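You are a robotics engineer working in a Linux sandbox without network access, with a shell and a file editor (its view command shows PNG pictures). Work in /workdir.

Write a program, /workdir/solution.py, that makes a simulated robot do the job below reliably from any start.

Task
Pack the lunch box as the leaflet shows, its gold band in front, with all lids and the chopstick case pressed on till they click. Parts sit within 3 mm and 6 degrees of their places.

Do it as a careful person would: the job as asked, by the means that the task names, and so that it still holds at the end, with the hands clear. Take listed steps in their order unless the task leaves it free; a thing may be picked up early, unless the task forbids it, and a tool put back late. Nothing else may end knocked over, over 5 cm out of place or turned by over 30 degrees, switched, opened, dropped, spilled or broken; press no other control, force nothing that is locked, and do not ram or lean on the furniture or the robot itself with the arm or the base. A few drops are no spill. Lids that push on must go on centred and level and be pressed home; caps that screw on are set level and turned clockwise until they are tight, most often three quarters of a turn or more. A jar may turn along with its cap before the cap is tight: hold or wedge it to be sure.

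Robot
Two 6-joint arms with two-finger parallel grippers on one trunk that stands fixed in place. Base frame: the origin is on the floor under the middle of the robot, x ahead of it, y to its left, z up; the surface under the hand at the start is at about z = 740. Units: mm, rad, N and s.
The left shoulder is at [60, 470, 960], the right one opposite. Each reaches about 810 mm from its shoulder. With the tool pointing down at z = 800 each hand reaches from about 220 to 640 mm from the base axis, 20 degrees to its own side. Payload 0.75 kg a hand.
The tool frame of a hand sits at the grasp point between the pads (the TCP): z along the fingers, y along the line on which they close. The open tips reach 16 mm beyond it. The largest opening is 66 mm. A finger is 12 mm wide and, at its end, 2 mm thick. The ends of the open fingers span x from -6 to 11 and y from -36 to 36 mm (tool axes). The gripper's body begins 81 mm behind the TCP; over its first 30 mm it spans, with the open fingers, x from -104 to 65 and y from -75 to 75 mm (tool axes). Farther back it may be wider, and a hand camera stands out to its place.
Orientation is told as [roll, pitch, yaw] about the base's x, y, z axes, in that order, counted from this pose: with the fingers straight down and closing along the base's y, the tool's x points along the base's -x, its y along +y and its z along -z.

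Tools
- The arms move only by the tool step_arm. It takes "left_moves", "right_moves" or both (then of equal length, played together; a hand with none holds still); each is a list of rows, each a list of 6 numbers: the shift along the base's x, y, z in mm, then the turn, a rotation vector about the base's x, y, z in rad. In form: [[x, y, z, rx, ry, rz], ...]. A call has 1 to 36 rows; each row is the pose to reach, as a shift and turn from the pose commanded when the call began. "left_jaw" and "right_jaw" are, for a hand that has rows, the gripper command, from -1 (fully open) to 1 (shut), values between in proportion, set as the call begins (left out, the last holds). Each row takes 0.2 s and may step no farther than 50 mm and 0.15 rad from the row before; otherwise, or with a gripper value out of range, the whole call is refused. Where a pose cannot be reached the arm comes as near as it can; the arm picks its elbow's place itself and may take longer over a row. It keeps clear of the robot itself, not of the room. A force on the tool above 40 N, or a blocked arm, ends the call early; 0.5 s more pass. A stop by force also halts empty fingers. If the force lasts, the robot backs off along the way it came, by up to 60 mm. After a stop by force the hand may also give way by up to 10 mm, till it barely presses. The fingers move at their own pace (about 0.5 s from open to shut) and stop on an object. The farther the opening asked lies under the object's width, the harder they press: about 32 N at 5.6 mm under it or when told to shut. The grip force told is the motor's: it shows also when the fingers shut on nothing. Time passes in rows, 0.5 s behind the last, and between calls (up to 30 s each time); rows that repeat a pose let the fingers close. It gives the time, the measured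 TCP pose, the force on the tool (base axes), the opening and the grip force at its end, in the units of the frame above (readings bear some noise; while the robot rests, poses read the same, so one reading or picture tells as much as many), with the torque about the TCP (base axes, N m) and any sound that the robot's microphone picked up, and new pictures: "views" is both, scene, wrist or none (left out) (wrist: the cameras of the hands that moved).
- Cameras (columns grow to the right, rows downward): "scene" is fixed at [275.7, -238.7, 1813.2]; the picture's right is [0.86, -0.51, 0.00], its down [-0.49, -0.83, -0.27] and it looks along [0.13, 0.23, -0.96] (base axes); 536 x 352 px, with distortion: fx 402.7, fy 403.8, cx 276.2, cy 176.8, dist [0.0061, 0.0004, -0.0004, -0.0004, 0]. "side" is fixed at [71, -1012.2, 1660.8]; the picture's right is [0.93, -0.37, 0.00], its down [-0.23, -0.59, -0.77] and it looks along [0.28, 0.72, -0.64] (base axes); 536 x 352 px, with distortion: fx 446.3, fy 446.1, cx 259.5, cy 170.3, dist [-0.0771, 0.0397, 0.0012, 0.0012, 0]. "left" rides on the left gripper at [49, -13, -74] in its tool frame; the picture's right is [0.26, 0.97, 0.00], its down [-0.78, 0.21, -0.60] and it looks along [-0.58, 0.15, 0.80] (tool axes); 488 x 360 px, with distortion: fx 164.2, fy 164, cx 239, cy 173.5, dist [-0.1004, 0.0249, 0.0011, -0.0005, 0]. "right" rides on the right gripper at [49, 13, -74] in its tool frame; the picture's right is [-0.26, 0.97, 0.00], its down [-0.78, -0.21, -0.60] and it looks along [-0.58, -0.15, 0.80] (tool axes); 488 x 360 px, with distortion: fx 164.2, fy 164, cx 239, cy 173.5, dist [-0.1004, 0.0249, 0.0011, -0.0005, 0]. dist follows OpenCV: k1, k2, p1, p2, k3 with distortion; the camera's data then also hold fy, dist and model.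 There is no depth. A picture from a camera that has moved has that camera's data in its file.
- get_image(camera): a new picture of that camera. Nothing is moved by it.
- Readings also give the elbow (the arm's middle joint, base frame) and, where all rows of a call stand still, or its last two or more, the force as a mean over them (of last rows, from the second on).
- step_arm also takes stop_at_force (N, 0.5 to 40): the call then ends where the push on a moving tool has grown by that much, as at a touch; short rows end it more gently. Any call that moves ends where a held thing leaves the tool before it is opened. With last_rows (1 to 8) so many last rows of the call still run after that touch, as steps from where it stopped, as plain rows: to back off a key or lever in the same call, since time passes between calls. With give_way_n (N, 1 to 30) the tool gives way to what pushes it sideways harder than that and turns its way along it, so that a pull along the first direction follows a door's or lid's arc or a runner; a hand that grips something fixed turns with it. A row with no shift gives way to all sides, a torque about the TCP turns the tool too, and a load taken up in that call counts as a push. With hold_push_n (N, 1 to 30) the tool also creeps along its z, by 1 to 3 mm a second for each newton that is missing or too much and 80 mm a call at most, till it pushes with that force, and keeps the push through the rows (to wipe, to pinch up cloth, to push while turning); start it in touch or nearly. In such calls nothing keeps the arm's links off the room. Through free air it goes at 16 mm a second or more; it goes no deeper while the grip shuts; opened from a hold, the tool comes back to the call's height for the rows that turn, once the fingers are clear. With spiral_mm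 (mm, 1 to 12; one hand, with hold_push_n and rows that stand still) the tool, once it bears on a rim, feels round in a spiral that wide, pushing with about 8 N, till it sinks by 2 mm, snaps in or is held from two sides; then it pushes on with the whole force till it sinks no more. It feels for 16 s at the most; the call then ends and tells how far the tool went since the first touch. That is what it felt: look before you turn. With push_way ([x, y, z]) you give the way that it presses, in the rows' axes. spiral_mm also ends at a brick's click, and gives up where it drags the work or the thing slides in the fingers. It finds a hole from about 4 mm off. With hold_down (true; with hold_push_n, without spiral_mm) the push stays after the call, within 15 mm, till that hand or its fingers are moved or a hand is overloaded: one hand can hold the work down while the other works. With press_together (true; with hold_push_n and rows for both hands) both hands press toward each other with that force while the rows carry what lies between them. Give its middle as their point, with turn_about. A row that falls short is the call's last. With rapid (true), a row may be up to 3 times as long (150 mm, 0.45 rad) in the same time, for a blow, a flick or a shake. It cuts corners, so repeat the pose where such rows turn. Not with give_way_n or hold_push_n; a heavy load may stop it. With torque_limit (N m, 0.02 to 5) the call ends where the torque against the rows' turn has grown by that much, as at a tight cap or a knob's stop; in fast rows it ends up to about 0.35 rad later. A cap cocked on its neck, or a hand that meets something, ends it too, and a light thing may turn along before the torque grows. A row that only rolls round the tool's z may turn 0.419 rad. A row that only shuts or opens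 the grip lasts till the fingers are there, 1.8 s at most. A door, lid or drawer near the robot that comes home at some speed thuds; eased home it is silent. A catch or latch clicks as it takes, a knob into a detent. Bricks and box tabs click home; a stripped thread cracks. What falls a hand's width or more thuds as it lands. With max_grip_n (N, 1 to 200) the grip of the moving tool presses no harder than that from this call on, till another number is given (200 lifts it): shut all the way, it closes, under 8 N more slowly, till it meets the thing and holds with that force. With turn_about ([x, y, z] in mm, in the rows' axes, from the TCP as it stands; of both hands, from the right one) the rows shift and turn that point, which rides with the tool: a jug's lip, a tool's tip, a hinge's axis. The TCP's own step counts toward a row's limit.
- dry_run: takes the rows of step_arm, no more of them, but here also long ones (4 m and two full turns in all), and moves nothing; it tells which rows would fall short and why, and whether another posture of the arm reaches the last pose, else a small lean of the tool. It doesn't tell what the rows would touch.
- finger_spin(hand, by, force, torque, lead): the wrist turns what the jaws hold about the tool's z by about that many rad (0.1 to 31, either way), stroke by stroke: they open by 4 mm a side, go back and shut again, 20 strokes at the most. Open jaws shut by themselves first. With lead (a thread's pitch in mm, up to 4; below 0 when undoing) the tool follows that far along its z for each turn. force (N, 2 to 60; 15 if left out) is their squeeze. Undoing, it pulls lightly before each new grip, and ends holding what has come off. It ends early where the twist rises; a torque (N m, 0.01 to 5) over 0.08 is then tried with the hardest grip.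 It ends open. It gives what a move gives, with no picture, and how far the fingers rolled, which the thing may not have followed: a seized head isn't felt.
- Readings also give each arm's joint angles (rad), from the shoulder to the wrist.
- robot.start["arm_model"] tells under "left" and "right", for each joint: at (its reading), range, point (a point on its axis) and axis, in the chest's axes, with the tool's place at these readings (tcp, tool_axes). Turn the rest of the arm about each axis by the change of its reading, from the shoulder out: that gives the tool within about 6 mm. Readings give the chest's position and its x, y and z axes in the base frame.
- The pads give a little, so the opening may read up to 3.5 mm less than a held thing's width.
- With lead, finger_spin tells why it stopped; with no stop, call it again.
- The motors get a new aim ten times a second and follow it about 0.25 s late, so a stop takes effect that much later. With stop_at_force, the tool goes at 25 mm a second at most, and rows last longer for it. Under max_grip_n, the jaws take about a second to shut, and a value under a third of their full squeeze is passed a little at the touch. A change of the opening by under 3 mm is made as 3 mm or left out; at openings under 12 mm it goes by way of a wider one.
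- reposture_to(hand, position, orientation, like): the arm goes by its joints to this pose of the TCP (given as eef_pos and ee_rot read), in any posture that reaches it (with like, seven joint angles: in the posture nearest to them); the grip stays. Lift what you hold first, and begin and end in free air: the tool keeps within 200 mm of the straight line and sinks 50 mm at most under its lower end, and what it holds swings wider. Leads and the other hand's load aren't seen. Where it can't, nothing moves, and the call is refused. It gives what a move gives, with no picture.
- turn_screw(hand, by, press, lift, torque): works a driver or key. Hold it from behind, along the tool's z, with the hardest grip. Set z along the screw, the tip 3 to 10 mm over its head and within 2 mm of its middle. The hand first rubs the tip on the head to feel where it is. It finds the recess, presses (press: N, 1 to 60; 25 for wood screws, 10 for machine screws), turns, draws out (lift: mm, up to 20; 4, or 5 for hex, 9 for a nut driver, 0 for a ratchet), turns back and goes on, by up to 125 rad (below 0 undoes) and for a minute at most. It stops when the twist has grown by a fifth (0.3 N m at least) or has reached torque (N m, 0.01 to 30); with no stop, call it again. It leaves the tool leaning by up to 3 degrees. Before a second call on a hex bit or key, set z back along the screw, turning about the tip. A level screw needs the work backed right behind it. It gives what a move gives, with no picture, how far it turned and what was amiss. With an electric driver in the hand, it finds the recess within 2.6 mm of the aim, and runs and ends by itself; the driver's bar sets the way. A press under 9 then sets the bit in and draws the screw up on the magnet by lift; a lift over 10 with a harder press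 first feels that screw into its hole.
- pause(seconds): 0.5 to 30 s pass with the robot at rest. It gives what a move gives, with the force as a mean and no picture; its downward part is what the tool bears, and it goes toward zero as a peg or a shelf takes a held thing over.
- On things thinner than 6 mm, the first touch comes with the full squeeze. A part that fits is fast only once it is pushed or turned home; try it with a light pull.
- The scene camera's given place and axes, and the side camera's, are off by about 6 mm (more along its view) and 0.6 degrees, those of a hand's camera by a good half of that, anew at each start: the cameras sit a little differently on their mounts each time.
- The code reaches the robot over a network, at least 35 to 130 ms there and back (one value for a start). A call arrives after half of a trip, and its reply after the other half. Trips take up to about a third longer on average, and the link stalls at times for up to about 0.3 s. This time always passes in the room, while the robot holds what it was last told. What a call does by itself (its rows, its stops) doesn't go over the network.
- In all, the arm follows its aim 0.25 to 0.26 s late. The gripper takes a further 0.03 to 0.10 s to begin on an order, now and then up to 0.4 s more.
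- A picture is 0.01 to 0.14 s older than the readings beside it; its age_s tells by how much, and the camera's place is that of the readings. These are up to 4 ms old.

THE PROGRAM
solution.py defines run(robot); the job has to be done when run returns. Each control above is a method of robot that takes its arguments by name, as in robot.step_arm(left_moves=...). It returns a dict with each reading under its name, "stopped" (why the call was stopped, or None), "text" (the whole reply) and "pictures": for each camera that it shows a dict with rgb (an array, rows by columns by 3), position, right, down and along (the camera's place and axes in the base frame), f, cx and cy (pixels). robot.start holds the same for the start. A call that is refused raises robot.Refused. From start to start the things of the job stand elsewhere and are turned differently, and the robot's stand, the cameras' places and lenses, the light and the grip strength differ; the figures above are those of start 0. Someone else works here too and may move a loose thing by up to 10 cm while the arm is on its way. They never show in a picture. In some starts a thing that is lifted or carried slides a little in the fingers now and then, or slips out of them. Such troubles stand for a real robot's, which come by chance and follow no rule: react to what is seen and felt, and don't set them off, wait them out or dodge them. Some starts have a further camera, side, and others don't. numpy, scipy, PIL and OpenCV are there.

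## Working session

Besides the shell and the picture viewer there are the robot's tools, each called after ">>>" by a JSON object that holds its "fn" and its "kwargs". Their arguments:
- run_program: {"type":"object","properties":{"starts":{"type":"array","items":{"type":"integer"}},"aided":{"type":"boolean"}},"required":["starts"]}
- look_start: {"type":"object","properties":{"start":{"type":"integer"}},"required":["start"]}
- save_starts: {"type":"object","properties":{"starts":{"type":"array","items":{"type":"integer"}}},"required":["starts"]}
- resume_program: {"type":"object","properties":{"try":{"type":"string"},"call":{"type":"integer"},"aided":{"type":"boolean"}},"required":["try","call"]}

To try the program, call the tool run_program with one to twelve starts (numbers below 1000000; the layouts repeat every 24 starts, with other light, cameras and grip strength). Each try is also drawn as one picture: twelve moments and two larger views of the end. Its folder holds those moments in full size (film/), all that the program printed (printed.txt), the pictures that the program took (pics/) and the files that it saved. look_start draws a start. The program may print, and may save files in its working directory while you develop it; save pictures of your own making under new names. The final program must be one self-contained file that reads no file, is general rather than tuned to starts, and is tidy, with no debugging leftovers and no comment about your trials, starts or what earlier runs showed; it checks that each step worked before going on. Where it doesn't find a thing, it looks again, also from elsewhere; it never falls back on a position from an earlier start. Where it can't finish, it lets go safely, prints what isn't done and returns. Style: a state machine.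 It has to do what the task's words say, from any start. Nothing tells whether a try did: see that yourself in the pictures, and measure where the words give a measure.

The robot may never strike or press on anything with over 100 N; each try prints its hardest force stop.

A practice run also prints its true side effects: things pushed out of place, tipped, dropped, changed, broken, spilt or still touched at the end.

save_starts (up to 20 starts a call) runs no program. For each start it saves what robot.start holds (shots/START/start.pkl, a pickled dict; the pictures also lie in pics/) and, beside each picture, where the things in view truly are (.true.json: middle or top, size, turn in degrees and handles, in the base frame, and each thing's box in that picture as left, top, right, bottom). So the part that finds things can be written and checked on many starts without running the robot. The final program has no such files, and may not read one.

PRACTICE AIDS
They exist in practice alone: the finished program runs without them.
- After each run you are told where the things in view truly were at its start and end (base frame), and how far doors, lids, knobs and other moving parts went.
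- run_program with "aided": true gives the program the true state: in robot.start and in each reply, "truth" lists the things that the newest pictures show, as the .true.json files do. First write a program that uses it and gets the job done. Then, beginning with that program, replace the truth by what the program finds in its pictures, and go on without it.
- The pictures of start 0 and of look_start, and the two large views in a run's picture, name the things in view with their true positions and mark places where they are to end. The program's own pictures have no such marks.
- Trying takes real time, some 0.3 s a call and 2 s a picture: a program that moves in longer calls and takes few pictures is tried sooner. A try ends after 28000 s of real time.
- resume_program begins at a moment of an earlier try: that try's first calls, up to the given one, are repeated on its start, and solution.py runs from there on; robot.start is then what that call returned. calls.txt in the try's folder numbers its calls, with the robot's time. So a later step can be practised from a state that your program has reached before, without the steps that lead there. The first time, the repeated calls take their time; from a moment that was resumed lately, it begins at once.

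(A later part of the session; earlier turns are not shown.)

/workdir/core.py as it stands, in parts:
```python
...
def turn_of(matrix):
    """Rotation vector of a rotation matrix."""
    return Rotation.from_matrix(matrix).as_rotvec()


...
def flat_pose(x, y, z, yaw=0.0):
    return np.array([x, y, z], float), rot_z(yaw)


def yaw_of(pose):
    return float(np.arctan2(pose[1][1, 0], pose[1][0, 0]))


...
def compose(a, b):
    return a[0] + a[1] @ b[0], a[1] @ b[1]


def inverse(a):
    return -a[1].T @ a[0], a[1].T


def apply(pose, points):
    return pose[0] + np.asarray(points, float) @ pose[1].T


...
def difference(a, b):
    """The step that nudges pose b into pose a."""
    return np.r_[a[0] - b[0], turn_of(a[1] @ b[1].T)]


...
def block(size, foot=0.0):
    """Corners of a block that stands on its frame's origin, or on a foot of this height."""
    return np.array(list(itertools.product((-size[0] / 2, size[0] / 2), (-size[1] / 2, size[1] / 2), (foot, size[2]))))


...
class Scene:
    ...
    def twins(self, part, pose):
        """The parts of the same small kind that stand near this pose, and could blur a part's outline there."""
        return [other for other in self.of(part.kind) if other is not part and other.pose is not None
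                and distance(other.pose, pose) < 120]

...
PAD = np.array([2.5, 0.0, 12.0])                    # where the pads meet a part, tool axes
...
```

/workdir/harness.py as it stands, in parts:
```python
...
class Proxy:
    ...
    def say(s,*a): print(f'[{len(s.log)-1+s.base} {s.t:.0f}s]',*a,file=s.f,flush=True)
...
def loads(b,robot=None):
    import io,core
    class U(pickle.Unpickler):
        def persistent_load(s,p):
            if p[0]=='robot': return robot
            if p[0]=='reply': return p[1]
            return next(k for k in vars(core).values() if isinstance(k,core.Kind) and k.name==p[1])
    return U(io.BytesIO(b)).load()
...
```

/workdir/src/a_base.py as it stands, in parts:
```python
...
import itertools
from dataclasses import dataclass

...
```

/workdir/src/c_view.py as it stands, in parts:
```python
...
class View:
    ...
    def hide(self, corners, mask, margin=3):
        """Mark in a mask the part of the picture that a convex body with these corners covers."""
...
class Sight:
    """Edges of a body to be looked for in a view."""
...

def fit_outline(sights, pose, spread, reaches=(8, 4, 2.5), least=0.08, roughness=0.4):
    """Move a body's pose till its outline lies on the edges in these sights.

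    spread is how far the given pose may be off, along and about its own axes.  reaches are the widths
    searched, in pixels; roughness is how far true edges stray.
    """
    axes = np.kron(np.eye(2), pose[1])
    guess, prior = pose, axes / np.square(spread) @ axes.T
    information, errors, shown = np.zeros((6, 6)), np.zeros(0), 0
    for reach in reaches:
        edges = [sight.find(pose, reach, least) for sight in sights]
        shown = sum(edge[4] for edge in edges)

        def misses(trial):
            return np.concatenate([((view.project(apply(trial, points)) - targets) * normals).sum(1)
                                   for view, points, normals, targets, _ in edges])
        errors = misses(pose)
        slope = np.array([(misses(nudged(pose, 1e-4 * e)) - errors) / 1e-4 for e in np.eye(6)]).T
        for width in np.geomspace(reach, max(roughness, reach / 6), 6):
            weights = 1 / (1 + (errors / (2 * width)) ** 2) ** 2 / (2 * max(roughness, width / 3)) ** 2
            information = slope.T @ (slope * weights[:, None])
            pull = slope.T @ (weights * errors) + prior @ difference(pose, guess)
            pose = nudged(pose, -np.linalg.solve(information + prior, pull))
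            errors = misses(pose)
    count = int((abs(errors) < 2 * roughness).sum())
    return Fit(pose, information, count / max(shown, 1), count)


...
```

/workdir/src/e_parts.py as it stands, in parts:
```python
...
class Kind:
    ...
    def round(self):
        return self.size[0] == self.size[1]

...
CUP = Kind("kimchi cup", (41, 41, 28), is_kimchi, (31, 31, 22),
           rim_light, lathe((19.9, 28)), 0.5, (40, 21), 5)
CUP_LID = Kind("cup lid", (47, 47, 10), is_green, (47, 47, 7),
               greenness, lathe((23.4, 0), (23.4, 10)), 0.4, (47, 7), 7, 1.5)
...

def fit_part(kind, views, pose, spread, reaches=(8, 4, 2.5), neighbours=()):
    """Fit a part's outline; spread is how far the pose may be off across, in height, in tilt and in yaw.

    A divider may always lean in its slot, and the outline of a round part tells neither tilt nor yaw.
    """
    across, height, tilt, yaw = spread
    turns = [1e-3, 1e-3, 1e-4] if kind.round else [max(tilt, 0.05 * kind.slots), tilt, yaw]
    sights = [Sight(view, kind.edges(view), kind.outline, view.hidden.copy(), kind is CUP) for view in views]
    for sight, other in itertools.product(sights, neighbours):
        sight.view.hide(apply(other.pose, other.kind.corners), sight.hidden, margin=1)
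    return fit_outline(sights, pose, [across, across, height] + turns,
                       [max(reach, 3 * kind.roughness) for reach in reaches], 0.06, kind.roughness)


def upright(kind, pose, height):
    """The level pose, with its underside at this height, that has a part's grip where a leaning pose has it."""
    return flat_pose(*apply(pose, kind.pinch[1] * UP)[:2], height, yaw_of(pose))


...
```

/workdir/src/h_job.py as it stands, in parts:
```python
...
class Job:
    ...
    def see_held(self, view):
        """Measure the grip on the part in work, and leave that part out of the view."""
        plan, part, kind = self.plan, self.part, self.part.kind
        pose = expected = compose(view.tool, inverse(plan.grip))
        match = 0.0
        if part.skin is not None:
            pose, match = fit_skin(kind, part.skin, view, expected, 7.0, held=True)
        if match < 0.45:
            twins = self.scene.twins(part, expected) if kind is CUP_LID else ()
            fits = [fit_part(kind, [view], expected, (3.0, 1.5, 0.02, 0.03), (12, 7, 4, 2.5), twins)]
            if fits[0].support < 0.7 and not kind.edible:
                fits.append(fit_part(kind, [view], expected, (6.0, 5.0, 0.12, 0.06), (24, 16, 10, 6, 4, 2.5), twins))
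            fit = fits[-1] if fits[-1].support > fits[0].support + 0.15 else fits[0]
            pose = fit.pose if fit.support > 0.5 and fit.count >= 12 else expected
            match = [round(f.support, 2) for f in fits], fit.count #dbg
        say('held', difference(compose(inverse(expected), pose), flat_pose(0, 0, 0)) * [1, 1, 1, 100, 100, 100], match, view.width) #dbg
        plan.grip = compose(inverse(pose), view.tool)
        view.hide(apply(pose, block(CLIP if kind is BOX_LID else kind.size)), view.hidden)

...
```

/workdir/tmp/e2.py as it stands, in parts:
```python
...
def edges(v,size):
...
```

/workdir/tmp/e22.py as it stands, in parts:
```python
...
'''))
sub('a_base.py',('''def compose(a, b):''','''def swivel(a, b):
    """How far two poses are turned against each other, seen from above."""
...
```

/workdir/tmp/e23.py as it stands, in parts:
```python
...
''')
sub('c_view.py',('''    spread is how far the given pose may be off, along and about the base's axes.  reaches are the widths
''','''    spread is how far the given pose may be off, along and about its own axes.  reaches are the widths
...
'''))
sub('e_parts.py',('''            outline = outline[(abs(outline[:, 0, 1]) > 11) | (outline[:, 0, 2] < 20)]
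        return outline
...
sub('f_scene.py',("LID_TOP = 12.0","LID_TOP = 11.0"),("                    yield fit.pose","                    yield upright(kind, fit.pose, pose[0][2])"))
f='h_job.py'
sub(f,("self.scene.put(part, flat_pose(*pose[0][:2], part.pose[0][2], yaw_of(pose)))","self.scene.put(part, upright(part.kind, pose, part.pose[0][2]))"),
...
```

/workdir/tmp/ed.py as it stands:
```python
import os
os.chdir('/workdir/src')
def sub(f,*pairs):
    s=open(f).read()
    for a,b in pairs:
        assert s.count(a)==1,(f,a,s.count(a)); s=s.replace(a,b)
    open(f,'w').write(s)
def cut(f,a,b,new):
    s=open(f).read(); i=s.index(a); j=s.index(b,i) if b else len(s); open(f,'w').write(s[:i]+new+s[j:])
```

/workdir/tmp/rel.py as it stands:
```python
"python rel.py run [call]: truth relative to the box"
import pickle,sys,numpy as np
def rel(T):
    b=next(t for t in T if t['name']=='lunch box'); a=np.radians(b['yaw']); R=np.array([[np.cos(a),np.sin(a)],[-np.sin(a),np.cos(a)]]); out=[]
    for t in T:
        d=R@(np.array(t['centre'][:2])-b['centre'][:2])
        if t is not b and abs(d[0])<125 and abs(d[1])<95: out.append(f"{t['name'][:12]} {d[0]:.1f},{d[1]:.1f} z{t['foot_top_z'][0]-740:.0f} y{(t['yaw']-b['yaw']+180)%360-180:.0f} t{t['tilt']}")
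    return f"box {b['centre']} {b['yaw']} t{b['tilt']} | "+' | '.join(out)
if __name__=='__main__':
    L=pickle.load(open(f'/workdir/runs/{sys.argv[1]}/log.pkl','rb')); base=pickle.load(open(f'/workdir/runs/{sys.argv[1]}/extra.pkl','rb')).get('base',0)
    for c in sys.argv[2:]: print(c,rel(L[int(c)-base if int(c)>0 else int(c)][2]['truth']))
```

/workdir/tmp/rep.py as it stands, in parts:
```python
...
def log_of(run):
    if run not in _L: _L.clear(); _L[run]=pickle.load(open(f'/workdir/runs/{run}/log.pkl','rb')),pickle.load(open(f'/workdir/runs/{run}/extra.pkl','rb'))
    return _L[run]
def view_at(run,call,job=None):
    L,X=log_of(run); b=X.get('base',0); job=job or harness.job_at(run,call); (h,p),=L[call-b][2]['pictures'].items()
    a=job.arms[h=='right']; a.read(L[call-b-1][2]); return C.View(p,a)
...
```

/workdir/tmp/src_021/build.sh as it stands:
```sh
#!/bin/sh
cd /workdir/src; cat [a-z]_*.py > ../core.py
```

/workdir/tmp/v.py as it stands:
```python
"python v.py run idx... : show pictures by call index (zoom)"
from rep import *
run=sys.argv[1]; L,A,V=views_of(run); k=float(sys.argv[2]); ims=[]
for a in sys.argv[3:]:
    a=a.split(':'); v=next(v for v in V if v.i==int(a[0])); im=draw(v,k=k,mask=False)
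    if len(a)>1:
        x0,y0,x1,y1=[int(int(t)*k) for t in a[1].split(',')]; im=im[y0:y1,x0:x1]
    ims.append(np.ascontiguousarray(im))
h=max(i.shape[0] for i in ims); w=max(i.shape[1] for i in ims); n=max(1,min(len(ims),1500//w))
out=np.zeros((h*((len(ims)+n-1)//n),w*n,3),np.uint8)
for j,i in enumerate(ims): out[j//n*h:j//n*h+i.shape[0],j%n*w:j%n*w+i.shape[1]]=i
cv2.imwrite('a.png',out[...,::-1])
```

```bash
cd /workdir/tmp; grep  "PLACED\|try_again\|search\|recover\|put_back\|STOP\|KEY" ../runs/023_start17/dbg.txt | cut -c1-160; python placed.py 023_start17; python rel.py 023_start17 -1; cat ../src/d_box.py
```

```text
[302 557s] PLACED long divider [-0.3  0.1  0. ] 179.8 False None
[344 633s] STATE try_again short divider
[368 671s] STATE try_again short divider
[406 729s] PLACED short divider [0.  1.9 0. ] 179.9 False None
[442 790s] PLACED croquette [-0.5 -0.9  0. ] 0.1 False None
[485 860s] PLACED croquette [ 0.8 -1.1  0. ] 0.6 False None
[520 922s] PLACED chicken bite [ 3.6 -0.5  0. ] 1.8 False is 3.6 mm and 2 degrees off its place
[543 959s] PLACED chicken bite [ 2.2 -0.9  0. ] 6.6 False is 2.4 mm and 7 degrees off its place
[577 1008s] PLACED chicken bite [ 1.1 -1.3  0. ] 0.2 False None
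[622 1085s] PLACED chicken bite [-0.  -0.7  0. ] 0.9 False None
[660 1146s] PLACED rice roll [-0.2  1.3  0. ] 0.1 False None
[692 1199s] PLACED rice roll [0.5 0.9 0. ] 0.2 False None
[732 1262s] PLACED kimchi cup [-1.3 -0.4  0. ] 0.9 False None
[766 1316s] PLACED kimchi cup [-1.7  0.1  0. ] 0.3 False is 1.7 mm and 0 degrees off its place
[788 1345s] PLACED kimchi cup [-0.8  0.9  0. ] 0.6 False None
[857 1445s] KEY heard snap
[862 1451s] PLACED cup lid [-2.   0.7  0. ] 0.5 True is 2.2 mm and 0 degrees off its place
[884 1489s] PLACED cup lid [-0.8  0.2  0. ] 179.9 True None
[950 1586s] KEY heard snap
[955 1592s] PLACED cup lid [-0.4  0.9  0. ] 0.1 True None
[1006 1667s] KEY heard snap
[1013 1676s] PLACED box lid [-1.  -0.5  0. ] 179.7 True None
[1084 1776s] KEY heard snap
[1089 1783s] PLACED chopstick case [-1.1  0.2  0. ] 0.2 True None
302 left long  divider [-0.3  0.1  0. ] 179.8 False None 0: -1.0,0.0 y0
406 left short  divider [0.  1.9 0. ] 179.9 False None 0: -1.0,-1.0 y90
442 left croquette  [-0.5 -0.9  0. ] 0.1 False None -30: 0.5,-1.2 y-1
485 left croquette  [ 0.8 -1.1  0. ] 0.6 False None -30: 0.5,-1.2 y-1 | -82: 2.5,-1.2 y0
520 left chicken  bite [ 3.6 -0.5  0. ] 1.8 False is 3.6 mm and 2 degrees off its place 82: 4.5,1.7 y-2
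543 right chicken  bite [ 2.2 -0.9  0. ] 6.6 False is 2.4 mm and 7 degrees off its place 82: 2.5,-0.3 y-7
577 right chicken  bite [ 1.1 -1.3  0. ] 0.2 False None 82: 1.5,-1.3 y0
622 left chicken  bite [-0.  -0.7  0. ] 0.9 False None 82: 1.5,-1.3 y-1 | 30: 0.5,-0.2 y-1
660 left rice  roll [-0.2  1.3  0. ] 0.1 False None -30: -0.5,0.2 y-1
692 left rice  roll [0.5 0.9 0. ] 0.2 False None -82: -0.5,0.3 y-1 | -30: -0.5,0.2 y0
732 right kimchi  cup [-1.3 -0.4  0. ] 0.9 False None 30: -1.5,-0.8 y-41
766 right kimchi  cup [-1.7  0.1  0. ] 0.3 False is 1.7 mm and 0 degrees off its place 30: -1.5,-0.8 y-41 | 82: 0.5,-0.8 y-62
788 right kimchi  cup [-0.8  0.9  0. ] 0.6 False None 30: -1.5,-0.8 y-41 | 82: 0.5,0.2 y-62
862 right cup  lid [-2.   0.7  0. ] 0.5 True is 2.2 mm and 0 degrees off its place 30: -2.5,0.2 y84
884 left cup  lid [-0.8  0.2  0. ] 179.9 True None 30: -1.5,0.2 y83
955 right cup  lid [-0.4  0.9  0. ] 0.1 True None 30: -1.5,0.2 y83 | 82: 0.5,0.2 y108
1013 right box  lid [-1.  -0.5  0. ] 179.7 True None 0: 0.0,0.0 y0
1089 right chopstick  case [-1.1  0.2  0. ] 0.2 True None 0: 0.0,0.0 y0
-1 box [330.0, 5.0, 767.0] -90.0 t0 | long divider -1.0,-1.0 z4 y0 t0 | short divide -1.0,0.0 z4 y90 t0 | small croque -30.0,42.0 z4 y-1 t0 | small croque -80.0,42.0 z4 y0 t0 | chicken bite 83.0,41.0 z4 y-1 t0 | chicken bite 31.0,42.0 z4 y-2 t0 | rice roll sl -82.0,-42.0 z4 y-1 t0 | rice roll sl -31.0,-41.0 z4 y-1 t0 | kimchi cup 29.0,-42.0 z4 y-40 t0 | kimchi cup 82.0,-42.0 z4 y-63 t0 | cup lid 29.0,-42.0 z26 y83 t0 | cup lid 82.0,-42.0 z26 y108 t0 | lunch box li 0.0,0.0 z47 y0 t0 | chopstick ca 0.0,0.0 z75 y0 t0
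# ---------------------------------------------------------------- the box, and calibration against it

BOX = np.array([228.0, 173.0, 54.0])                # its frame: on the table, x to the right, the band at -y
FILLET = 1.5                                        # radius of its edges
BLEED = 0.0023                                      # angle by which bright things spill over dark ones
WALL = 4.0                                          # thickness of its walls and floor
WORK_LOW, WORK_HIGH = np.array([130.0, -640.0]), np.array([820.0, 520.0])
GAZE = np.array([-0.15, 0.0, 1.0])                  # tool axes: toward the middle of what the fingers leave free


def box_outline(eye):
    """The rounded rim where it borders on what lies behind, but for the stretch over the gold band."""
    outline = block_outline(BOX * [-0.5, -0.5, 0], BOX * [0.5, 0.5, 1], eye, feet=False)
    if abs(eye[1]) > BOX[1] / 2 - 15:
        outline = outline[(outline[:, 2, 1] * eye[1] <= 0) | (abs(outline[:, 0, 0]) > 68)]
    points, along, out = np.moveaxis(outline, 1, 0)
    normals = np.cross(along, points - eye)
    normals /= np.linalg.norm(normals, axis=1, keepdims=True) * np.sign((normals * out).sum(1, keepdims=True))
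    outline[:, 0] += FILLET * (normals - out) - BLEED * np.linalg.norm(points - eye, axis=1, keepdims=True) * normals
    return outline


def blackness(view):
    grey = -view.darkness()
    return np.clip((np.percentile(grey[view.hidden == 0], 80) * 0.62 - grey) / 0.25, 0, 1).astype(np.float32)


def search_box(view, low=WORK_LOW + [100, 150], high=WORK_HIGH):
    found = search([view], blackness, BOX[:2], TABLE + BOX[2] / 2, low, high, gap=22.0, cell=5.0, steepest=1.1)
    if found and found[0][0] > 0.45:
        return flat_pose(*found[0][1][0][:2], TABLE, yaw_of(found[0][1]))
    return None


def fit_box(view, pose, spread, reaches=(8, 4, 2.5)):
    """Fit the rim wherever something bright lies beside it."""
    black = blackness(view)
    if reaches[0] > 8:
        pose = fit_outline([Sight(view, cv2.GaussianBlur(black, (0, 0), 1), box_outline)], pose, spread, reaches[:-2],
                           roughness=1.0).pose
        reaches = reaches[-2:]
    hidden = np.maximum(view.hidden, cv2.erode(black, np.ones((7, 7))) > 0)
    return fit_outline([Sight(view, view.darkness(), box_outline, hidden)], pose, spread, reaches, roughness=0.3)


def aimed(arm, eye, target, yaw):
    """The tool pose that puts the camera at eye and has it gaze at target, the camera's side toward yaw."""
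    tool = hand_turn(yaw)
    gaze, wanted = tool @ GAZE / length(GAZE), (target - eye) / length(target - eye)
    axis = np.cross(gaze, wanted)
    tool = turn(axis / (length(axis) + 1e-9) * np.arccos(np.clip(gaze @ wanted, -1, 1))) @ tool
    return eye - tool @ arm.mount[0], tool


def view_pose(arm, target, height, back=0.0, aside=0.0, roll=0.0):
    """A pose for looking at target from this height over the table, shifted along the arm till it is in reach."""
    toward = np.r_[arm.shoulder[:2] - target[:2], 0.0]
    toward /= length(toward)
    for extra in sorted(np.arange(-150.0, 500.0, 10.0), key=abs):
        eye = np.r_[target[:2], TABLE + height] + (back + extra) * toward + aside * np.cross(UP, toward)
        pose = aimed(arm, eye, target, np.arctan2(toward[1], toward[0]) + roll)
        if arm.margin(pose) > 10:
            return pose
    return rest_pose(arm)


def calibrate(arms, mounts, sightings, box):
    """Fit the arms' joint offsets, their cameras' mounts and the box's place to (view, fit) pairs of the box."""
    terms = []
    for view, fit in sightings:
        slack = view.arm.jacobian(view.q, apply(inverse(view.tool), fit.pose[0])) * [1, 1, 1, 2.5, 1.5, 2.5] * 1e-3
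        weight = fit.information @ np.linalg.inv(np.eye(6) + slack @ slack.T @ fit.information)
        values, vectors = np.linalg.eigh((weight + weight.T) / 2)
        terms.append((view.arm, view.q, compose(inverse(view.camera), fit.pose),
                      (vectors * np.sqrt(np.maximum(values, 0))).T))
    spread = np.array([5, 5, 4, 0.003, 0.003, 0.012,                # the shoulder's pose
                       0, 0.008, 0.01, 0.06, 0.06, 0.06,            # the joints' offsets
                       0.4, 0.3, 0.5, 0.003, 0.003, 0.002])         # the camera's mount, about the fingertips

    def install(x):
        for arm, mount, part in zip(arms, mounts, x[:-3].reshape(len(arms), -1) * spread):
            arm.base = nudged((arm.shoulder, np.eye(3)), part[:6])
            arm.offset = part[6:12]
            arm.mount = compose(nudged((TIP, np.eye(3)), part[12:]), (mount[0] - TIP, mount[1]))
        return nudged(box, np.array([x[-3], x[-2], 0, 0, 0, x[-1] / 100]))

    def misses(x):
        place = install(x)
        errors = [root @ difference(compose(compose(arm.pose_at(q), arm.mount), seen), place)
                  for arm, q, seen, root in terms]
        return np.concatenate([e / (1 + e @ e / 12) ** 0.35 for e in errors] + [x[:-3]])

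    return install(least_squares(misses, np.zeros(len(arms) * len(spread) + 3), x_scale="jac", max_nfev=25).x)


def rest_pose(arm):
    return np.array([270.0, 400.0 * arm.sign, 1010.0]), hand_turn(np.pi)


def travel(arm, pose, height=900.0, pace=40.0):
    """Go to a pose with the tool at least at this height on the way, round what is out of reach."""
    here = arm.pose
    start, end = (raised(p, max(height - p[0][2], 0.0)) for p in (here, pose))
    stops = [start, end]
    if min(arm.margin(arm.pose_at(q)) for q in arm.line(start, end, pace)) < 0:
        hub = np.array([330.0, 250.0 * arm.sign, max(height, 900.0)])
        stops[1:1] = [(hub, start[1]), (hub, end[1])]
    arm.move(*stops, pose, pace=pace)


def find_box(arms):
    """Where the box roughly is, by the cameras of hands that are not yet calibrated."""
    for y, x in itertools.product((0.0, -150.0, 150.0), (520.0, 400.0)):
        for arm in arms:
            travel(arm, view_pose(arm, np.array([x, y, TABLE]), 420.0, back=220.0))
            box = search_box(arm.look())
            travel(arm, rest_pose(arm))
            if box is not None:
                return box
    raise Failed("the lunch box is not found")


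def aligned(pose, like):
    """The box's pose, turned end for end if that makes it agree with another."""
    return compose(pose, flat_pose(0, 0, 0, np.pi)) if pose[1][:, 0] @ like[1][:, 0] < 0 else pose


def tint_of(views):
    """The camera's colour cast, from the bright and pale things that it shows."""
    rgb = np.concatenate([view.rgb[view.hidden == 0][::7] for view in views])
    grey = rgb.mean(1)
    chosen = (grey > 110) & (rgb.max(1) < 245) & (np.ptp(rgb, axis=1) < 0.3 * grey) & (rgb[:, 1] < rgb[:, ::2].mean(1) * 1.07)
    return np.median(rgb[chosen] / grey[chosen, None], 0)


def calibrate_arms(arms):
    """Look at the box from all round with each hand, and calibrate.  Gives the box's pose and the views."""
    box = find_box(arms)
    sightings = []
    for arm in arms:
        views = []
        for height, back, aside, roll in ((390, 60, 0, 0.0), (330, 40, 70, 0.9), (300, 0, 0, 1.7), (370, 0, -50, 2.5),
                                          (330, 230, -60, 0.7), (400, 280, 60, -0.6), (270, 80, -40, -0.2),
                                          (340, 40, -80, -1.0), (290, 0, 20, -1.7), (380, 60, 50, -2.5)):
            travel(arm, view_pose(arm, box[0] + 40 * UP, height, back, aside, roll))
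            views.append(arm.look())
        travel(arm, rest_pose(arm))
        arm.tint = tint_of(views)
        sightings += views
    return solve_calibration(arms, sightings, box), sightings


def solve_calibration(arms, views, box):
    """Calibrate from these views of the box, leaving out those whose rim does not fit."""
    fingers = [fit_mount([view for view in views if view.arm is arm]) for arm in arms]
    for stage in range(3):
        if stage == 0:
            for arm, mount in zip(arms, fingers):
                arm.mount = mount
        sightings = []
        for view in views:
            view.update()
            if stage == 0:
                guess = search_box(view, box[0][:2] - 260, box[0][:2] + 260)
                if guess is None:
                    continue
                fit = fit_box(view, aligned(guess, box), [15, 15, 8, 0.06, 0.06, 0.1], (16, 10, 6, 4, 2.5))
            else:
                fit = fit_box(view, box, [5, 5, 4, 0.02, 0.02, 0.02])
            if fit.support > 0.75 and fit.count > 40:
                sightings.append((view, fit))
        if any(sum(view.arm is arm for view, _ in sightings) < 4 for arm in arms):
            raise Failed("the arms cannot be calibrated on the box")
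        box = calibrate(arms, fingers, sightings, box)
    for view in views:
        view.update()
    for arm in arms:
        arm.level(box[0], 0.0)
    return box
```

```bash
cd /workdir/tmp; cp -r ../src src_023; cat > e24.py <<'E'
from ed import *
sub('c_view.py',
('''def fit_outline(sights, pose, spread, reaches=(8, 4, 2.5), least=0.08, roughness=0.4):''',
 '''def fit_outline(sights, pose, spread, reaches=(8, 4, 2.5), least=0.08, roughness=0.4, pivot=(0, 0, 0)):'''),
('''    spread is how far the given pose may be off, along and about its own axes.  reaches are the widths
    searched, in pixels; roughness is how far true edges stray.''',
 '''    spread is how far the given pose may be off at the pivot, along and about its own axes.  reaches are the
    widths searched, in pixels; roughness is how far true edges stray.'''),
('''    axes = np.kron(np.eye(2), pose[1])
''','''    axes = np.kron(np.eye(2), pose[1])
    axes[3:, :3] = np.cross(pose[1], pivot)
'''))
cut('e_parts.py','def fit_part(','def upright','''def fit_edges(kind, views, pose, spread, reaches, neighbours, pivot=(0, 0, 0)):
    """Fit a part's outline where these neighbours do not blur it."""
    sights = [Sight(view, kind.edges(view), kind.outline, view.hidden.copy(), kind is CUP) for view in views]
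    for sight, other in itertools.product(sights, neighbours):
        sight.view.hide(apply(other.pose, other.kind.corners), sight.hidden, margin=1)
    reaches = [max(reach, 3 * kind.roughness) for reach in reaches]
    return fit_outline(sights, pose, spread, reaches, 0.06, kind.roughness, pivot)


def fit_part(kind, views, pose, spread, reaches=(8, 4, 2.5), neighbours=()):
    """Fit a part that stands; spread is how far the pose may be off across, in height, in tilt and in yaw.

    A divider may always lean in its slot, and the outline of a round part tells neither tilt nor yaw.
    """
    across, height, tilt, yaw = spread
    turns = [1e-3, 1e-3, 1e-4] if kind.round else [max(tilt, 0.05 * kind.slots), tilt, yaw]
    return fit_edges(kind, views, pose, [across, across, height] + turns, reaches, neighbours)


def fit_held(kind, view, pose, pads, neighbours):
    """Fit a part that is held at this point of it.  One with flat sides can only slide and pivot between the pads."""
    fits = []
    for slide, pivot, reaches in ((1.5, 0.04, (12, 7, 4, 2.5)), (5.0, 0.2, (24, 16, 10, 6, 4, 2.5))):
        spread = [3.0, 3.0, slide, 1e-3, 1e-3, 1e-4] if kind.round else [slide, 0.3, slide, 0.003, pivot, 0.002]
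        fits.append(fit_edges(kind, [view], pose, spread, reaches, neighbours, pads))
    say('  fits', [(round(f.support, 2), f.count) for f in fits]) #dbg
    return fits[1] if fits[1].support > fits[0].support + 0.12 and not kind.edible else fits[0]


''')
sub('h_job.py',
('''            twins = self.scene.twins(part, expected) if kind is CUP_LID else ()
            fits = [fit_part(kind, [view], expected, (3.0, 1.5, 0.02, 0.03), (12, 7, 4, 2.5), twins)]
            if fits[0].support < 0.7 and not kind.edible:
                fits.append(fit_part(kind, [view], expected, (6.0, 5.0, 0.12, 0.06), (24, 16, 10, 6, 4, 2.5), twins))
            fit = fits[-1] if fits[-1].support > fits[0].support + 0.15 else fits[0]
            pose = fit.pose if fit.support > 0.5 and fit.count >= 12 else expected
            match = [round(f.support, 2) for f in fits], fit.count #dbg
''','''            twins = self.scene.twins(part, expected) if kind is CUP_LID else ()
            fit = fit_held(kind, view, expected, apply(plan.grip, PAD), twins)
            pose = fit.pose if fit.support > 0.5 and fit.count >= 12 else expected
            match = round(fit.support, 2), fit.count #dbg
'''))
E
python e24.py; cd ..; sh src/build.sh; cd tmp; cat > hd.py <<'E'
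"held flat parts: fit from the nominal grip vs truth"
from rep import *
import builtins
N={'long divider':'long divider','short divider':'short divider','box lid':'lunch box lid','chopstick case':'chopstick case'}
for run in sys.argv[1:]:
    L,X=log_of(run); S=X['states']; grip={}
    for k,(c,name,b) in enumerate(S[:-1]):
        if name!='carry': continue
        job=harness.loads(b); kind=job.part.kind
        if kind.round: continue
        if S[k-1][1]=='take': grip=job.plan.grip
        for i in range(c+1,S[k+1][0]+1):
            if L[i][0]!='get_image' or job.arm.side not in L[i][2]['pictures']: continue
            v=view_at(run,i,job); ex=C.compose(v.tool,C.inverse(grip)); o=[]
            builtins.say=lambda *a:o.append(a[1])
            f=C.fit_held(kind,v,ex,C.apply(grip,C.PAD),())
            t=[t for t in L[i][2].get('truth',[]) if t['name']==N[kind.name]]
            d=C.difference(C.compose(C.inverse(ex),f.pose),C.flat_pose(0,0,0))*[1,1,1,100,100,100]
            ends=C.apply(f.pose,[[kind.size[0]/2,0,0],[-kind.size[0]/2,0,0]])[:,2]
            tt=(t[0]['foot_top_z'][1]-t[0]['foot_top_z'][0]-kind.size[2]) if t else np.nan
            print(run,i,kind.name[:5],'pad',round(C.apply(grip,C.PAD)[0]),np.round(d,1),o[0],'rise fit %.1f true %.0f'%(ends[0]-ends[1],tt),'foot %.1f'%ends.min(),t[0]['foot_top_z'][0] if t else '', 'yaw %.1f'%np.degrees(C.yaw_of(f.pose)),t[0]['yaw'] if t else '')
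            if f.support>0.5: grip=C.compose(C.inverse(f.pose),v.tool)
E
python hd.py 023_start17 022_start7 022_start18 021_start12; python hd.py 023_start18 | head -8
```

```text
023_start17 270 long  pad 21 [ 0.6  0.7 -0.3  0.4 -1.9  0.1] [(1.0, 41), (1.0, 40)] rise fit 5.8 true 1 foot 832.9 835.0 yaw 90.5 -89.0
023_start17 274 long  pad 21 [-0.   0.2  0.7  0.2  0.   0.1] [(1.0, 39), (1.0, 39)] rise fit 2.7 true 2 foot 800.8 800.0 yaw 90.6 -89.0
023_start17 323 short pad 21 [ 1.4  0.6 -0.9  0.3 -3.9  0. ] [(0.67, 30), (0.72, 33)] rise fit 6.9 true 8 foot 831.0 829.0 yaw -179.9 1.0
023_start17 327 short pad 21 [-0.4  0.4  1.2  0.3  0.2 -0. ] [(0.89, 40), (0.89, 40)] rise fit 3.8 true 5 foot 798.1 795.0 yaw -178.7 2.0
023_start17 348 short pad 21 [-4.3  0.2  1.8  0.1  9.2  0. ] [(0.78, 36), (0.8, 36)] rise fit -11.0 true 19 foot 833.9 829.0 yaw -179.0 1.0
023_start17 352 short pad 22 [-1.3  0.1  1.9  0.2  2.8  0. ] [(0.96, 43), (0.91, 40)] rise fit 11.5 true 8 foot 801.4 800.0 yaw -179.2 1.0
023_start17 372 short pad 23 [  9.7   0.2  -3.5   0.2 -22.7  -0. ] [(0.88, 38), (0.93, 40)] rise fit 49.5 true 49 foot 813.5 809.0 yaw -178.5 2.0
023_start17 376 short pad 21 [ 0.3  0.1  0.1  0.1 -0.6  0. ] [(0.89, 39), (0.89, 39)] rise fit -0.2 true 0 foot 802.4 798.0 yaw -180.0 1.0
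023_start17 974 box l pad 0 [ 0.1 -0.1  0.2  0.  -0.1 -0. ] [(0.98, 47), (0.98, 47)] rise fit -0.1 true 1 foot 835.6 836.0 yaw 89.9 -90.0
023_start17 978 box l pad 0 [0. 0. 0. 0. 0. 0.] [(0.98, 47), (0.98, 47)] rise fit -1.4 true 2 foot 797.4 798.0 yaw 90.0 -90.0
023_start17 1036 chops pad 0 [ 0.7  0.2 -4.7  0.  -1.3  0.1] [(0.92, 80), (0.89, 80)] rise fit 0.9 true 1 foot 857.3 860.0 yaw 89.4 -90.0
023_start17 1040 chops pad -1 [ 0.1  0.   0.1 -0.   0.1  0.1] [(0.93, 80), (0.94, 80)] rise fit -2.2 true 4 foot 824.1 826.0 yaw 89.4 -90.0
022_start7 316 long  pad 20 [-0.2  0.7 -0.4  0.3  0.6  0.1] [(1.0, 40), (1.0, 40)] rise fit -0.1 true 1 foot 835.5 834.0 yaw 83.4 -96.0
022_start7 320 long  pad 20 [ 0.2  0.1  0.3  0.1 -0.7  0. ] [(0.97, 39), (0.97, 39)] rise fit -0.1 true 0 foot 800.2 799.0 yaw 83.5 -96.0
022_start7 365 short pad 21 [-0.2  0.7  0.2  0.3  1.7  0. ] [(0.83, 39), (0.83, 39)] rise fit -3.4 true 0 foot 835.1 835.0 yaw 173.5 -6.0
022_start7 369 short pad 20 [-0.6  0.3  1.3  0.3  0.9 -0. ] [(0.87, 41), (0.91, 42)] rise fit -0.7 true 4 foot 801.1 796.0 yaw 174.2 -5.0
022_start7 1117 box l pad 0 [-0.5  0.  -1.   0.   0.3 -0. ] [(0.92, 45), (0.92, 45)] rise fit -2.8 true 3 foot 831.8 832.0 yaw 84.9 -95.0
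022_start7 1121 box l pad 1 [ 0.  -0.  -0.1  0.   0.1 -0. ] [(0.92, 45), (0.92, 45)] rise fit -1.6 true 2 foot 795.8 796.0 yaw 85.0 -95.0
022_start7 1178 chops pad -1 [-0.2  0.5 -3.1 -0.  -2.1 -0.2] [(0.99, 75), (0.99, 75)] rise fit 2.3 true 1 foot 856.1 859.0 yaw 84.8 -95.0
022_start7 1182 chops pad 0 [-0.1  0.1  0.7 -0.   0.4 -0. ] [(0.97, 74), (0.99, 74)] rise fit -0.6 true 2 foot 824.4 825.0 yaw 84.8 -95.0
022_start18 234 long  pad 81 [-0.   0.4 -1.   0.1 -0.5  0. ] [(0.87, 20), (0.92, 23)] rise fit 0.4 true 4 foot 837.3 837.0 yaw 77.2 -103.0
022_start18 238 long  pad 81 [ 0.7  0.1 -0.5  0.1 -0.4 -0. ] [(0.91, 21), (0.92, 22)] rise fit 4.8 true 0 foot 794.5 799.0 yaw 76.9 -103.0
021_start12 272 long  pad 66 [-1.3  0.6 -0.4  0.1  1.   0.1] [(0.9, 26), (0.9, 26)] rise fit -0.5 true 0 foot 833.3 833.0 yaw 89.3 -91.0
021_start12 276 long  pad 67 [ 0.4  0.1 -0.2  0.1 -0.6 -0. ] [(0.9, 26), (0.93, 26)] rise fit -3.7 true 4 foot 800.0 799.0 yaw 89.0 -91.0
021_start12 334 short pad 51 [ -1.    0.2 -11.2  -0.   -2.9   0. ] [(0.56, 14), (0.72, 21)] rise fit 6.3 true 2 foot 821.5 834.0 yaw 179.2 -1.0
021_start12 338 short pad 53 [ 0.  -0.  -0.2 -0.  -0.1  0. ] [(0.79, 22), (0.76, 22)] rise fit 6.6 true 1 foot 785.1 798.0 yaw 178.7 -1.0
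021_start12 392 short pad -19 [ 0.1 -0.6  0.6 -0.3 -0.4 -0.1] [(0.92, 47), (0.92, 46)] rise fit 1.2 true 1 foot 838.7 838.0 yaw 179.6 -1.0
021_start12 396 short pad -19 [ 0.2 -0.2  0.8 -0.2 -0.5 -0.1] [(0.94, 48), (0.92, 46)] rise fit 0.3 true 1 foot 802.0 800.0 yaw 179.9 0.0
021_start12 1038 box l pad 0 [ 0.4  0.  -1.5  0.   0.1  0. ] [(0.88, 44), (0.9, 45)] rise fit -2.9 true 4 foot 829.4 829.0 yaw 90.1 -90.0
021_start12 1042 box l pad 0 [ 0.  -0.  -0.1  0.  -0.2  0. ] [(0.88, 44), (0.88, 44)] rise fit -0.8 true 2 foot 799.7 799.0 yaw 89.9 -90.0
021_start12 1096 chops pad 0 [ 0.7  0.3 -1.4 -0.   0.4  0.2] [(0.95, 77), (0.95, 77)] rise fit -3.9 true 4 foot 856.9 859.0 yaw 90.0 -90.0
023_start18 236 long  pad 80 [-0.7  0.4 -0.6  0.   0.1  0. ] [(0.91, 20), (0.87, 20)] rise fit 1.5 true 1 foot 832.5 835.0 yaw 77.3 -103.0
023_start18 240 long  pad 80 [ 0.3  0.1 -0.   0.   0.3 -0. ] [(0.9, 19), (0.96, 22)] rise fit 1.2 true 1 foot 797.7 800.0 yaw 76.2 -104.0
023_start18 265 long  pad 80 [  6.2  -0.1 -15.5  -0.1 -13.9   0. ] [(0.78, 18), (1.0, 22)] rise fit 34.1 true 35 foot 805.3 810.0 yaw 76.3 -104.0
023_start18 269 long  pad 80 [-1.6 -0.   2.4  0.   2.9  0. ] [(0.95, 21), (1.0, 22)] rise fit 25.4 true 10 foot 774.5 793.0 yaw 75.3 -104.0
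023_start18 295 long  pad 80 [-6.2 -0.  23.9  0.1 24.7 -0. ] [(0.52, 11), (0.87, 20)] rise fit -26.0 true 43 foot 832.0 833.0 yaw 74.7 -105.0
023_start18 299 long  pad 81 [-0.6 -0.   1.8  0.1  1.5 -0. ] [(0.77, 17), (0.42, 8)] rise fit -31.9 true 46 foot 793.7 794.0 yaw 74.1 -106.0
023_start18 326 long  pad 81 [0.2 0.  0.4 0.1 0.3 0. ] [(0.91, 20), (0.91, 21)] rise fit -31.2 true 43 foot 830.9 832.0 yaw 73.4 -107.0
023_start18 330 long  pad 81 [-0.5  0.   1.3  0.1  1.   0. ] [(0.83, 19), (0.47, 8)] rise fit -33.9 true 43 foot 796.9 798.0 yaw 73.3 -107.0
```

```bash
cd /workdir/tmp; cat > e25.py <<'E'
from ed import *
sub('e_parts.py',
('''    fits = []
    for slide''','''    fits, whole = [], replace(kind, corners=block(kind.size)) if kind.slots else kind
    for slide'''),
('fits.append(fit_edges(kind, [view]','fits.append(fit_edges(whole, [view]'))
sub('a_base.py',('from dataclasses import dataclass','from dataclasses import dataclass, replace'))
E
python e25.py; cd ..; sh src/build.sh; cd tmp; python hd.py 023_start17 022_start7 022_start18 021_start12 | grep -v "box l\|chops"; python hd.py 023_start18 | head -8
```

```text
023_start17 270 long  pad 21 [-0.6 -0.5 -1.1 -0.5  1.8 -0.1] [(1.0, 45), (1.0, 45)] rise fit -2.4 true 1 foot 833.8 835.0 yaw 90.4 -89.0
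023_start17 274 long  pad 21 [ 0.1 -0.2 -0.9 -0.2 -0.3 -0. ] [(0.98, 44), (1.0, 45)] rise fit -4.7 true 2 foot 797.5 800.0 yaw 90.5 -89.0
023_start17 323 short pad 21 [ 1.8 -0.  -2.1 -0.1 -3.9 -0. ] [(0.85, 44), (0.88, 46)] rise fit 7.1 true 8 foot 829.7 829.0 yaw -179.9 1.0
023_start17 327 short pad 20 [ 0.1 -0.2 -0.4 -0.1 -0.1 -0. ] [(0.9, 47), (0.92, 48)] rise fit 4.4 true 5 foot 794.9 795.0 yaw -178.7 2.0
023_start17 348 short pad 20 [-4.6 -0.   2.2 -0.1 12.7  0. ] [(0.87, 45), (0.88, 45)] rise fit -16.0 true 19 foot 829.0 829.0 yaw -179.1 1.0
023_start17 352 short pad 21 [-0.6  0.   1.1  0.1  2.3 -0.1] [(0.98, 50), (0.98, 50)] rise fit 7.4 true 8 foot 800.5 800.0 yaw -179.4 1.0
023_start17 372 short pad 20 [  9.2   0.   -4.    0.1 -24.2  -0. ] [(0.82, 42), (0.9, 47)] rise fit 47.8 true 49 foot 810.6 809.0 yaw -178.6 2.0
023_start17 376 short pad 20 [ 0.7 -0.  -0.7 -0.  -1.9  0. ] [(0.88, 45), (0.87, 45)] rise fit 0.1 true 0 foot 797.6 798.0 yaw -180.0 1.0
022_start7 316 long  pad 20 [-1.2 -0.2 -1.5 -0.4  3.2 -0. ] [(1.0, 45), (1.0, 45)] rise fit -5.7 true 1 foot 831.7 834.0 yaw 83.4 -96.0
022_start7 320 long  pad 20 [ 0.1 -0.1 -0.8 -0.1 -0.2 -0. ] [(0.98, 45), (1.0, 45)] rise fit -6.7 true 0 foot 794.8 799.0 yaw 83.4 -96.0
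022_start7 365 short pad 21 [ 0.4  0.1 -1.5 -0.2  1.5  0.1] [(0.89, 47), (0.89, 48)] rise fit -3.1 true 0 foot 833.6 835.0 yaw 173.5 -6.0
022_start7 369 short pad 20 [ 0.4 -0.1 -0.7 -0.1 -1.   0. ] [(0.92, 48), (0.92, 49)] rise fit 2.8 true 4 foot 796.4 796.0 yaw 174.2 -5.0
022_start18 234 long  pad 81 [-2.1 -0.   1.8 -0.1  1.9  0. ] [(1.0, 27), (1.0, 27)] rise fit -4.9 true 4 foot 837.9 837.0 yaw 77.2 -103.0
022_start18 238 long  pad 82 [-0.2 -0.1 -0.  -0.1  0.2  0. ] [(1.0, 27), (1.0, 27)] rise fit -1.9 true 0 foot 799.2 799.0 yaw 76.9 -103.0
021_start12 272 long  pad 66 [-2.6  0.   0.  -0.2  1.7  0.1] [(1.0, 35), (1.0, 36)] rise fit -2.1 true 0 foot 832.9 833.0 yaw 89.4 -91.0
021_start12 276 long  pad 68 [-0.6 -0.1 -0.1 -0.2  0.6  0. ] [(0.94, 34), (0.94, 34)] rise fit -8.0 true 4 foot 798.4 799.0 yaw 89.1 -91.0
021_start12 334 short pad 51 [-2.2  0.2  0.6  0.   2.1  0. ] [(0.73, 22), (0.77, 23)] rise fit -1.8 true 2 foot 835.6 834.0 yaw 179.2 -1.0
021_start12 338 short pad 52 [ 0.1 -0.  -0.8 -0.1 -1.1  0. ] [(0.77, 24), (0.83, 25)] rise fit 0.2 true 1 foot 799.6 798.0 yaw 178.7 -1.0
021_start12 392 short pad -19 [-0.7  0.2 -1.4  0.3  1.9 -0. ] [(0.91, 50), (0.91, 50)] rise fit -2.5 true 1 foot 836.1 838.0 yaw 179.6 -1.0
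021_start12 396 short pad -19 [ 0.1  0.  -0.3  0.1 -0.2 -0. ] [(0.91, 50), (0.91, 50)] rise fit -3.9 true 1 foot 797.2 800.0 yaw -179.9 0.0
023_start18 236 long  pad 80 [-2.4 -0.   1.6 -0.1  0.7  0. ] [(0.96, 24), (1.0, 26)] rise fit 0.1 true 1 foot 835.4 835.0 yaw 77.3 -103.0
023_start18 240 long  pad 82 [-0.4 -0.1  0.5 -0.   0.6  0. ] [(1.0, 26), (1.0, 26)] rise fit -0.7 true 1 foot 800.5 800.0 yaw 76.3 -104.0
023_start18 265 long  pad 82 [ 2.3 -0.1 -4.8 -0.2 -5.2  0. ] [(0.96, 24), (0.96, 24)] rise fit 13.2 true 35 foot 829.0 810.0 yaw 76.4 -104.0
023_start18 269 long  pad 81 [-0.9 -0.   0.5 -0.   0.4  0. ] [(0.96, 24), (0.96, 24)] rise fit 9.9 true 10 foot 793.9 793.0 yaw 75.5 -104.0
023_start18 295 long  pad 82 [-5.4 -0.1 21.9 -0.  26.9  0. ] [(0.48, 12), (1.0, 26)] rise fit -46.1 true 43 foot 832.2 833.0 yaw 74.8 -105.0
023_start18 299 long  pad 82 [-0.4 -0.1  0.7 -0.   0.9  0. ] [(0.81, 22), (0.45, 10)] rise fit -50.5 true 46 foot 793.6 794.0 yaw 73.9 -106.0
023_start18 326 long  pad 83 [ 0.6 -0.  -1.1 -0.  -1.3  0. ] [(0.96, 26), (1.0, 27)] rise fit -46.5 true 43 foot 830.8 832.0 yaw 73.2 -107.0
023_start18 330 long  pad 82 [ 0.2  0.  -0.6 -0.  -0.6  0. ] [(0.81, 22), (0.81, 22)] rise fit -45.9 true 43 foot 796.5 798.0 yaw 73.1 -107.0
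```

```bash
cd /workdir/tmp; cat > hd2.py <<'E'
from rep import *
import builtins
from dataclasses import replace
D=[]
for run in ['023_start17','022_start7','022_start18','021_start12','023_start18']:
    L,X=log_of(run); S=X['states']
    for k,(c,name,b) in enumerate(S[:-1]):
        if name!='carry' or S[k-1][1]!='take': continue
        job=harness.loads(b); kind=job.part.kind
        if not kind.slots: continue
        for i in range(c+1,S[k+1][0]+1):
            if L[i][0]!='get_image' or job.arm.side not in L[i][2]['pictures']: continue
            D.append((run,i,kind,view_at(run,i,job),job.plan.grip))
pickle.dump([(a,b,c.name,d,e) for a,b,c,d,e in D][:0],open('x.pkl','wb'))
for th,dl in ((4,0),(3.6,0),(3.3,0),(3.3,1)):
    print(th,dl)
    for run,i,kind,v,grip in D:
        ex=C.compose(v.tool,C.inverse(grip)); w=replace(kind,corners=C.block((kind.size[0]-dl,th,46)))
        f=C.fit_edges(w,[v],ex,[1.5,.3,1.5,.003,.04,.002],(12,7,4,2.5),(),C.apply(grip,C.PAD))
        R=C.compose(C.inverse(ex),f.pose); p=C.apply(grip,C.PAD)
        print('  ',run,i,kind.name[:5],round(p[0]),np.round(C.apply(R,p)-p,1),np.round(C.turn_of(R[1])*100,1),round(f.support,2))
E
python hd2.py; python v.py 023_start17 2 274:120,0,400,260 327:120,0,400,260
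```

```text
4 0
   023_start17 270 long  21 [-0.  -0.3 -1.5] [-0.5  1.8 -0.1] 1.0
   023_start17 274 long  21 [-0.  -0.4 -1.6] [-0.5  2.  -0.1] 1.0
   023_start17 323 short 21 [ 0.4  0.  -1.4] [-0.1 -3.9 -0. ] 0.85
   023_start17 327 short 21 [ 0.4 -0.  -1.3] [-0.2 -3.7 -0. ] 0.9
   022_start7 316 long  20 [-0.1 -0.1 -2.1] [-0.4  3.2 -0. ] 1.0
   022_start7 320 long  20 [-0.1 -0.1 -2.1] [-0.4  3.5 -0. ] 0.98
   022_start7 365 short 21 [ 0.9  0.1 -1.8] [-0.2  1.5  0.1] 0.89
   022_start7 369 short 21 [ 0.9  0.1 -1.8] [-0.2  0.7  0.1] 0.91
   022_start18 234 long  81 [-1.5  0.   0.3] [-0.1  1.9  0. ] 1.0
   022_start18 238 long  81 [-1.4  0.   0.2] [-0.1  1.4  0. ] 1.0
   021_start12 272 long  66 [-2.   0.2 -1.1] [-0.2  1.7  0.1] 1.0
   021_start12 276 long  66 [-2.1  0.2 -1. ] [-0.2  2.2  0.1] 0.97
   021_start12 334 short 51 [-1.5  0.3 -0.4] [0.  2.1 0. ] 0.73
   021_start12 338 short 51 [-1.8  0.2 -0.2] [-0.   0.4  0.1] 0.83
   021_start12 392 short -19 [-0.   0.1 -1. ] [ 0.3  1.9 -0. ] 0.91
   021_start12 396 short -19 [-0.   0.  -0.9] [ 0.2  1.9 -0. ] 0.91
   023_start18 236 long  80 [-2.2  0.   1. ] [-0.1  0.7  0. ] 0.96
   023_start18 240 long  80 [-2.1  0.   0.9] [-0.   2.1  0. ] 1.0
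3.6 0
   023_start17 270 long  21 [-0.  -0.2 -0.9] [-0.3  0.4 -0. ] 1.0
   023_start17 274 long  21 [-0.  -0.2 -0.9] [-0.3  0.7 -0. ] 1.0
   023_start17 323 short 21 [ 0.3  0.1 -0.5] [ 0.1 -4.6  0. ] 0.88
   023_start17 327 short 21 [ 0.3  0.1 -0.5] [ 0.  -4.2  0. ] 0.92
   022_start7 316 long  20 [-0.   0.1 -1.3] [-0.2  1.8  0. ] 1.0
   022_start7 320 long  20 [-0.   0.1 -1.3] [-0.1  1.7  0. ] 1.0
   022_start7 365 short 21 [ 0.6  0.3 -1. ] [ 0.  -0.4  0.1] 0.87
   022_start7 369 short 21 [ 0.6  0.3 -0.9] [ 0.  -0.1  0.1] 0.94
   022_start18 234 long  81 [-0.8  0.   0.4] [0.  2.2 0. ] 1.0
   022_start18 238 long  81 [-0.8  0.   0.3] [-0.   1.7 -0. ] 0.93
   021_start12 272 long  66 [-1.4  0.2 -0.9] [-0.1  2.3  0.1] 1.0
   021_start12 276 long  66 [-1.5  0.2 -0.8] [-0.1  2.4  0.1] 0.97
   021_start12 334 short 51 [-1.3  0.2 -0.1] [0.1 1.5 0. ] 0.71
   021_start12 338 short 51 [-1.4  0.2 -0. ] [0.  1.1 0. ] 0.8
   021_start12 392 short -19 [ 0.  -0.   0.1] [-0.   0.9 -0.1] 0.91
   021_start12 396 short -19 [-0.  -0.1  0.1] [-0.1  0.5 -0. ] 0.91
   023_start18 236 long  80 [-1.6 -0.   1. ] [-0.   1.2  0. ] 0.92
   023_start18 240 long  80 [-1.6 -0.   1. ] [0.  2.1 0. ] 0.92
3.3 0
   023_start17 270 long  21 [ 0.  -0.1 -0.3] [-0.1 -0.6  0. ] 1.0
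   023_start17 274 long  21 [ 0.  -0.1 -0.3] [-0.1 -0.3 -0. ] 1.0
   023_start17 323 short 21 [0.3 0.3 0.1] [ 0.2 -5.   0. ] 0.86
   023_start17 327 short 21 [0.3 0.2 0.2] [ 0.2 -4.5  0. ] 0.92
   022_start7 316 long  20 [-0.   0.2 -0.4] [0.1 1.4 0.1] 1.0
   022_start7 320 long  20 [-0.   0.2 -0.5] [0.1 1.2 0. ] 0.98
   022_start7 365 short 21 [ 0.5  0.4 -0.1] [ 0.2 -0.9  0.1] 0.88
   022_start7 369 short 21 [ 0.6  0.4 -0. ] [ 0.2 -0.7  0.1] 0.92
   022_start18 234 long  81 [0.  0.  0.1] [ 0.1  0.7 -0. ] 0.89
   022_start18 238 long  81 [-0.   0.1  0.1] [ 0.1  0.8 -0. ] 0.89
   021_start12 272 long  66 [-0.9  0.3 -0.4] [0.  1.7 0. ] 0.94
   021_start12 276 long  66 [-1.   0.2 -0.4] [0.  1.7 0. ] 0.94
   021_start12 334 short 51 [-1.   0.2  0.1] [ 0.1  1.6 -0. ] 0.67
   021_start12 338 short 51 [-1.1  0.2  0.1] [ 0.1  1.7 -0. ] 0.8
   021_start12 392 short -19 [-0.  -0.1  0.8] [-0.3 -0.4 -0.1] 0.92
   021_start12 396 short -19 [-0.  -0.1  0.8] [-0.3 -0.4 -0.1] 0.92
   023_start18 236 long  80 [-0.4  0.1 -0. ] [0.  0.2 0. ] 0.88
   023_start18 240 long  80 [-0.7  0.   0.3] [0.  2.1 0. ] 0.88
3.3 1
   023_start17 270 long  21 [ 0.  -0.1 -0.4] [-0.1 -0.7 -0. ] 0.98
   023_start17 274 long  21 [ 0.  -0.1 -0.2] [-0.1 -0.   0. ] 1.0
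   023_start17 323 short 21 [0.8 0.2 0.2] [ 0.2 -4.8  0. ] 0.88
   023_start17 327 short 21 [0.8 0.2 0.2] [ 0.2 -4.7  0. ] 0.92
   022_start7 316 long  20 [-0.   0.2 -0.5] [0.  1.5 0. ] 1.0
   022_start7 320 long  20 [-0.   0.2 -0.5] [0.  1.2 0. ] 1.0
   022_start7 365 short 21 [ 1.   0.4 -0.2] [ 0.2 -1.3  0.1] 0.88
   022_start7 369 short 21 [0.9 0.4 0.1] [ 0.3 -0.9  0.2] 0.94
   022_start18 234 long  81 [ 0.1 -0.   0.2] [ 0.1  1.1 -0. ] 0.93
   022_start18 238 long  81 [ 0.1 -0.   0.2] [ 0.1  1.1 -0. ] 0.93
   021_start12 272 long  66 [-0.6  0.2 -0.6] [-0.   1.6  0. ] 0.97
   021_start12 276 long  66 [-0.6  0.2 -0.5] [0.  1.6 0. ] 1.0
   021_start12 334 short 51 [-0.6  0.2 -0.1] [ 0.1  1.5 -0. ] 0.7
   021_start12 338 short 51 [-0.7  0.1 -0. ] [ 0.1  1.3 -0. ] 0.83
   021_start12 392 short -19 [-0.  -0.1  0.7] [-0.2 -0.1 -0.1] 0.91
   021_start12 396 short -19 [-0.  -0.1  0.9] [-0.3 -0.3 -0.1] 0.92
   023_start18 236 long  80 [-0.2  0.   0.1] [0.  0.5 0. ] 0.88
   023_start18 240 long  80 [-0.2  0.   0.1] [ 0.   1.7 -0. ] 0.92
```

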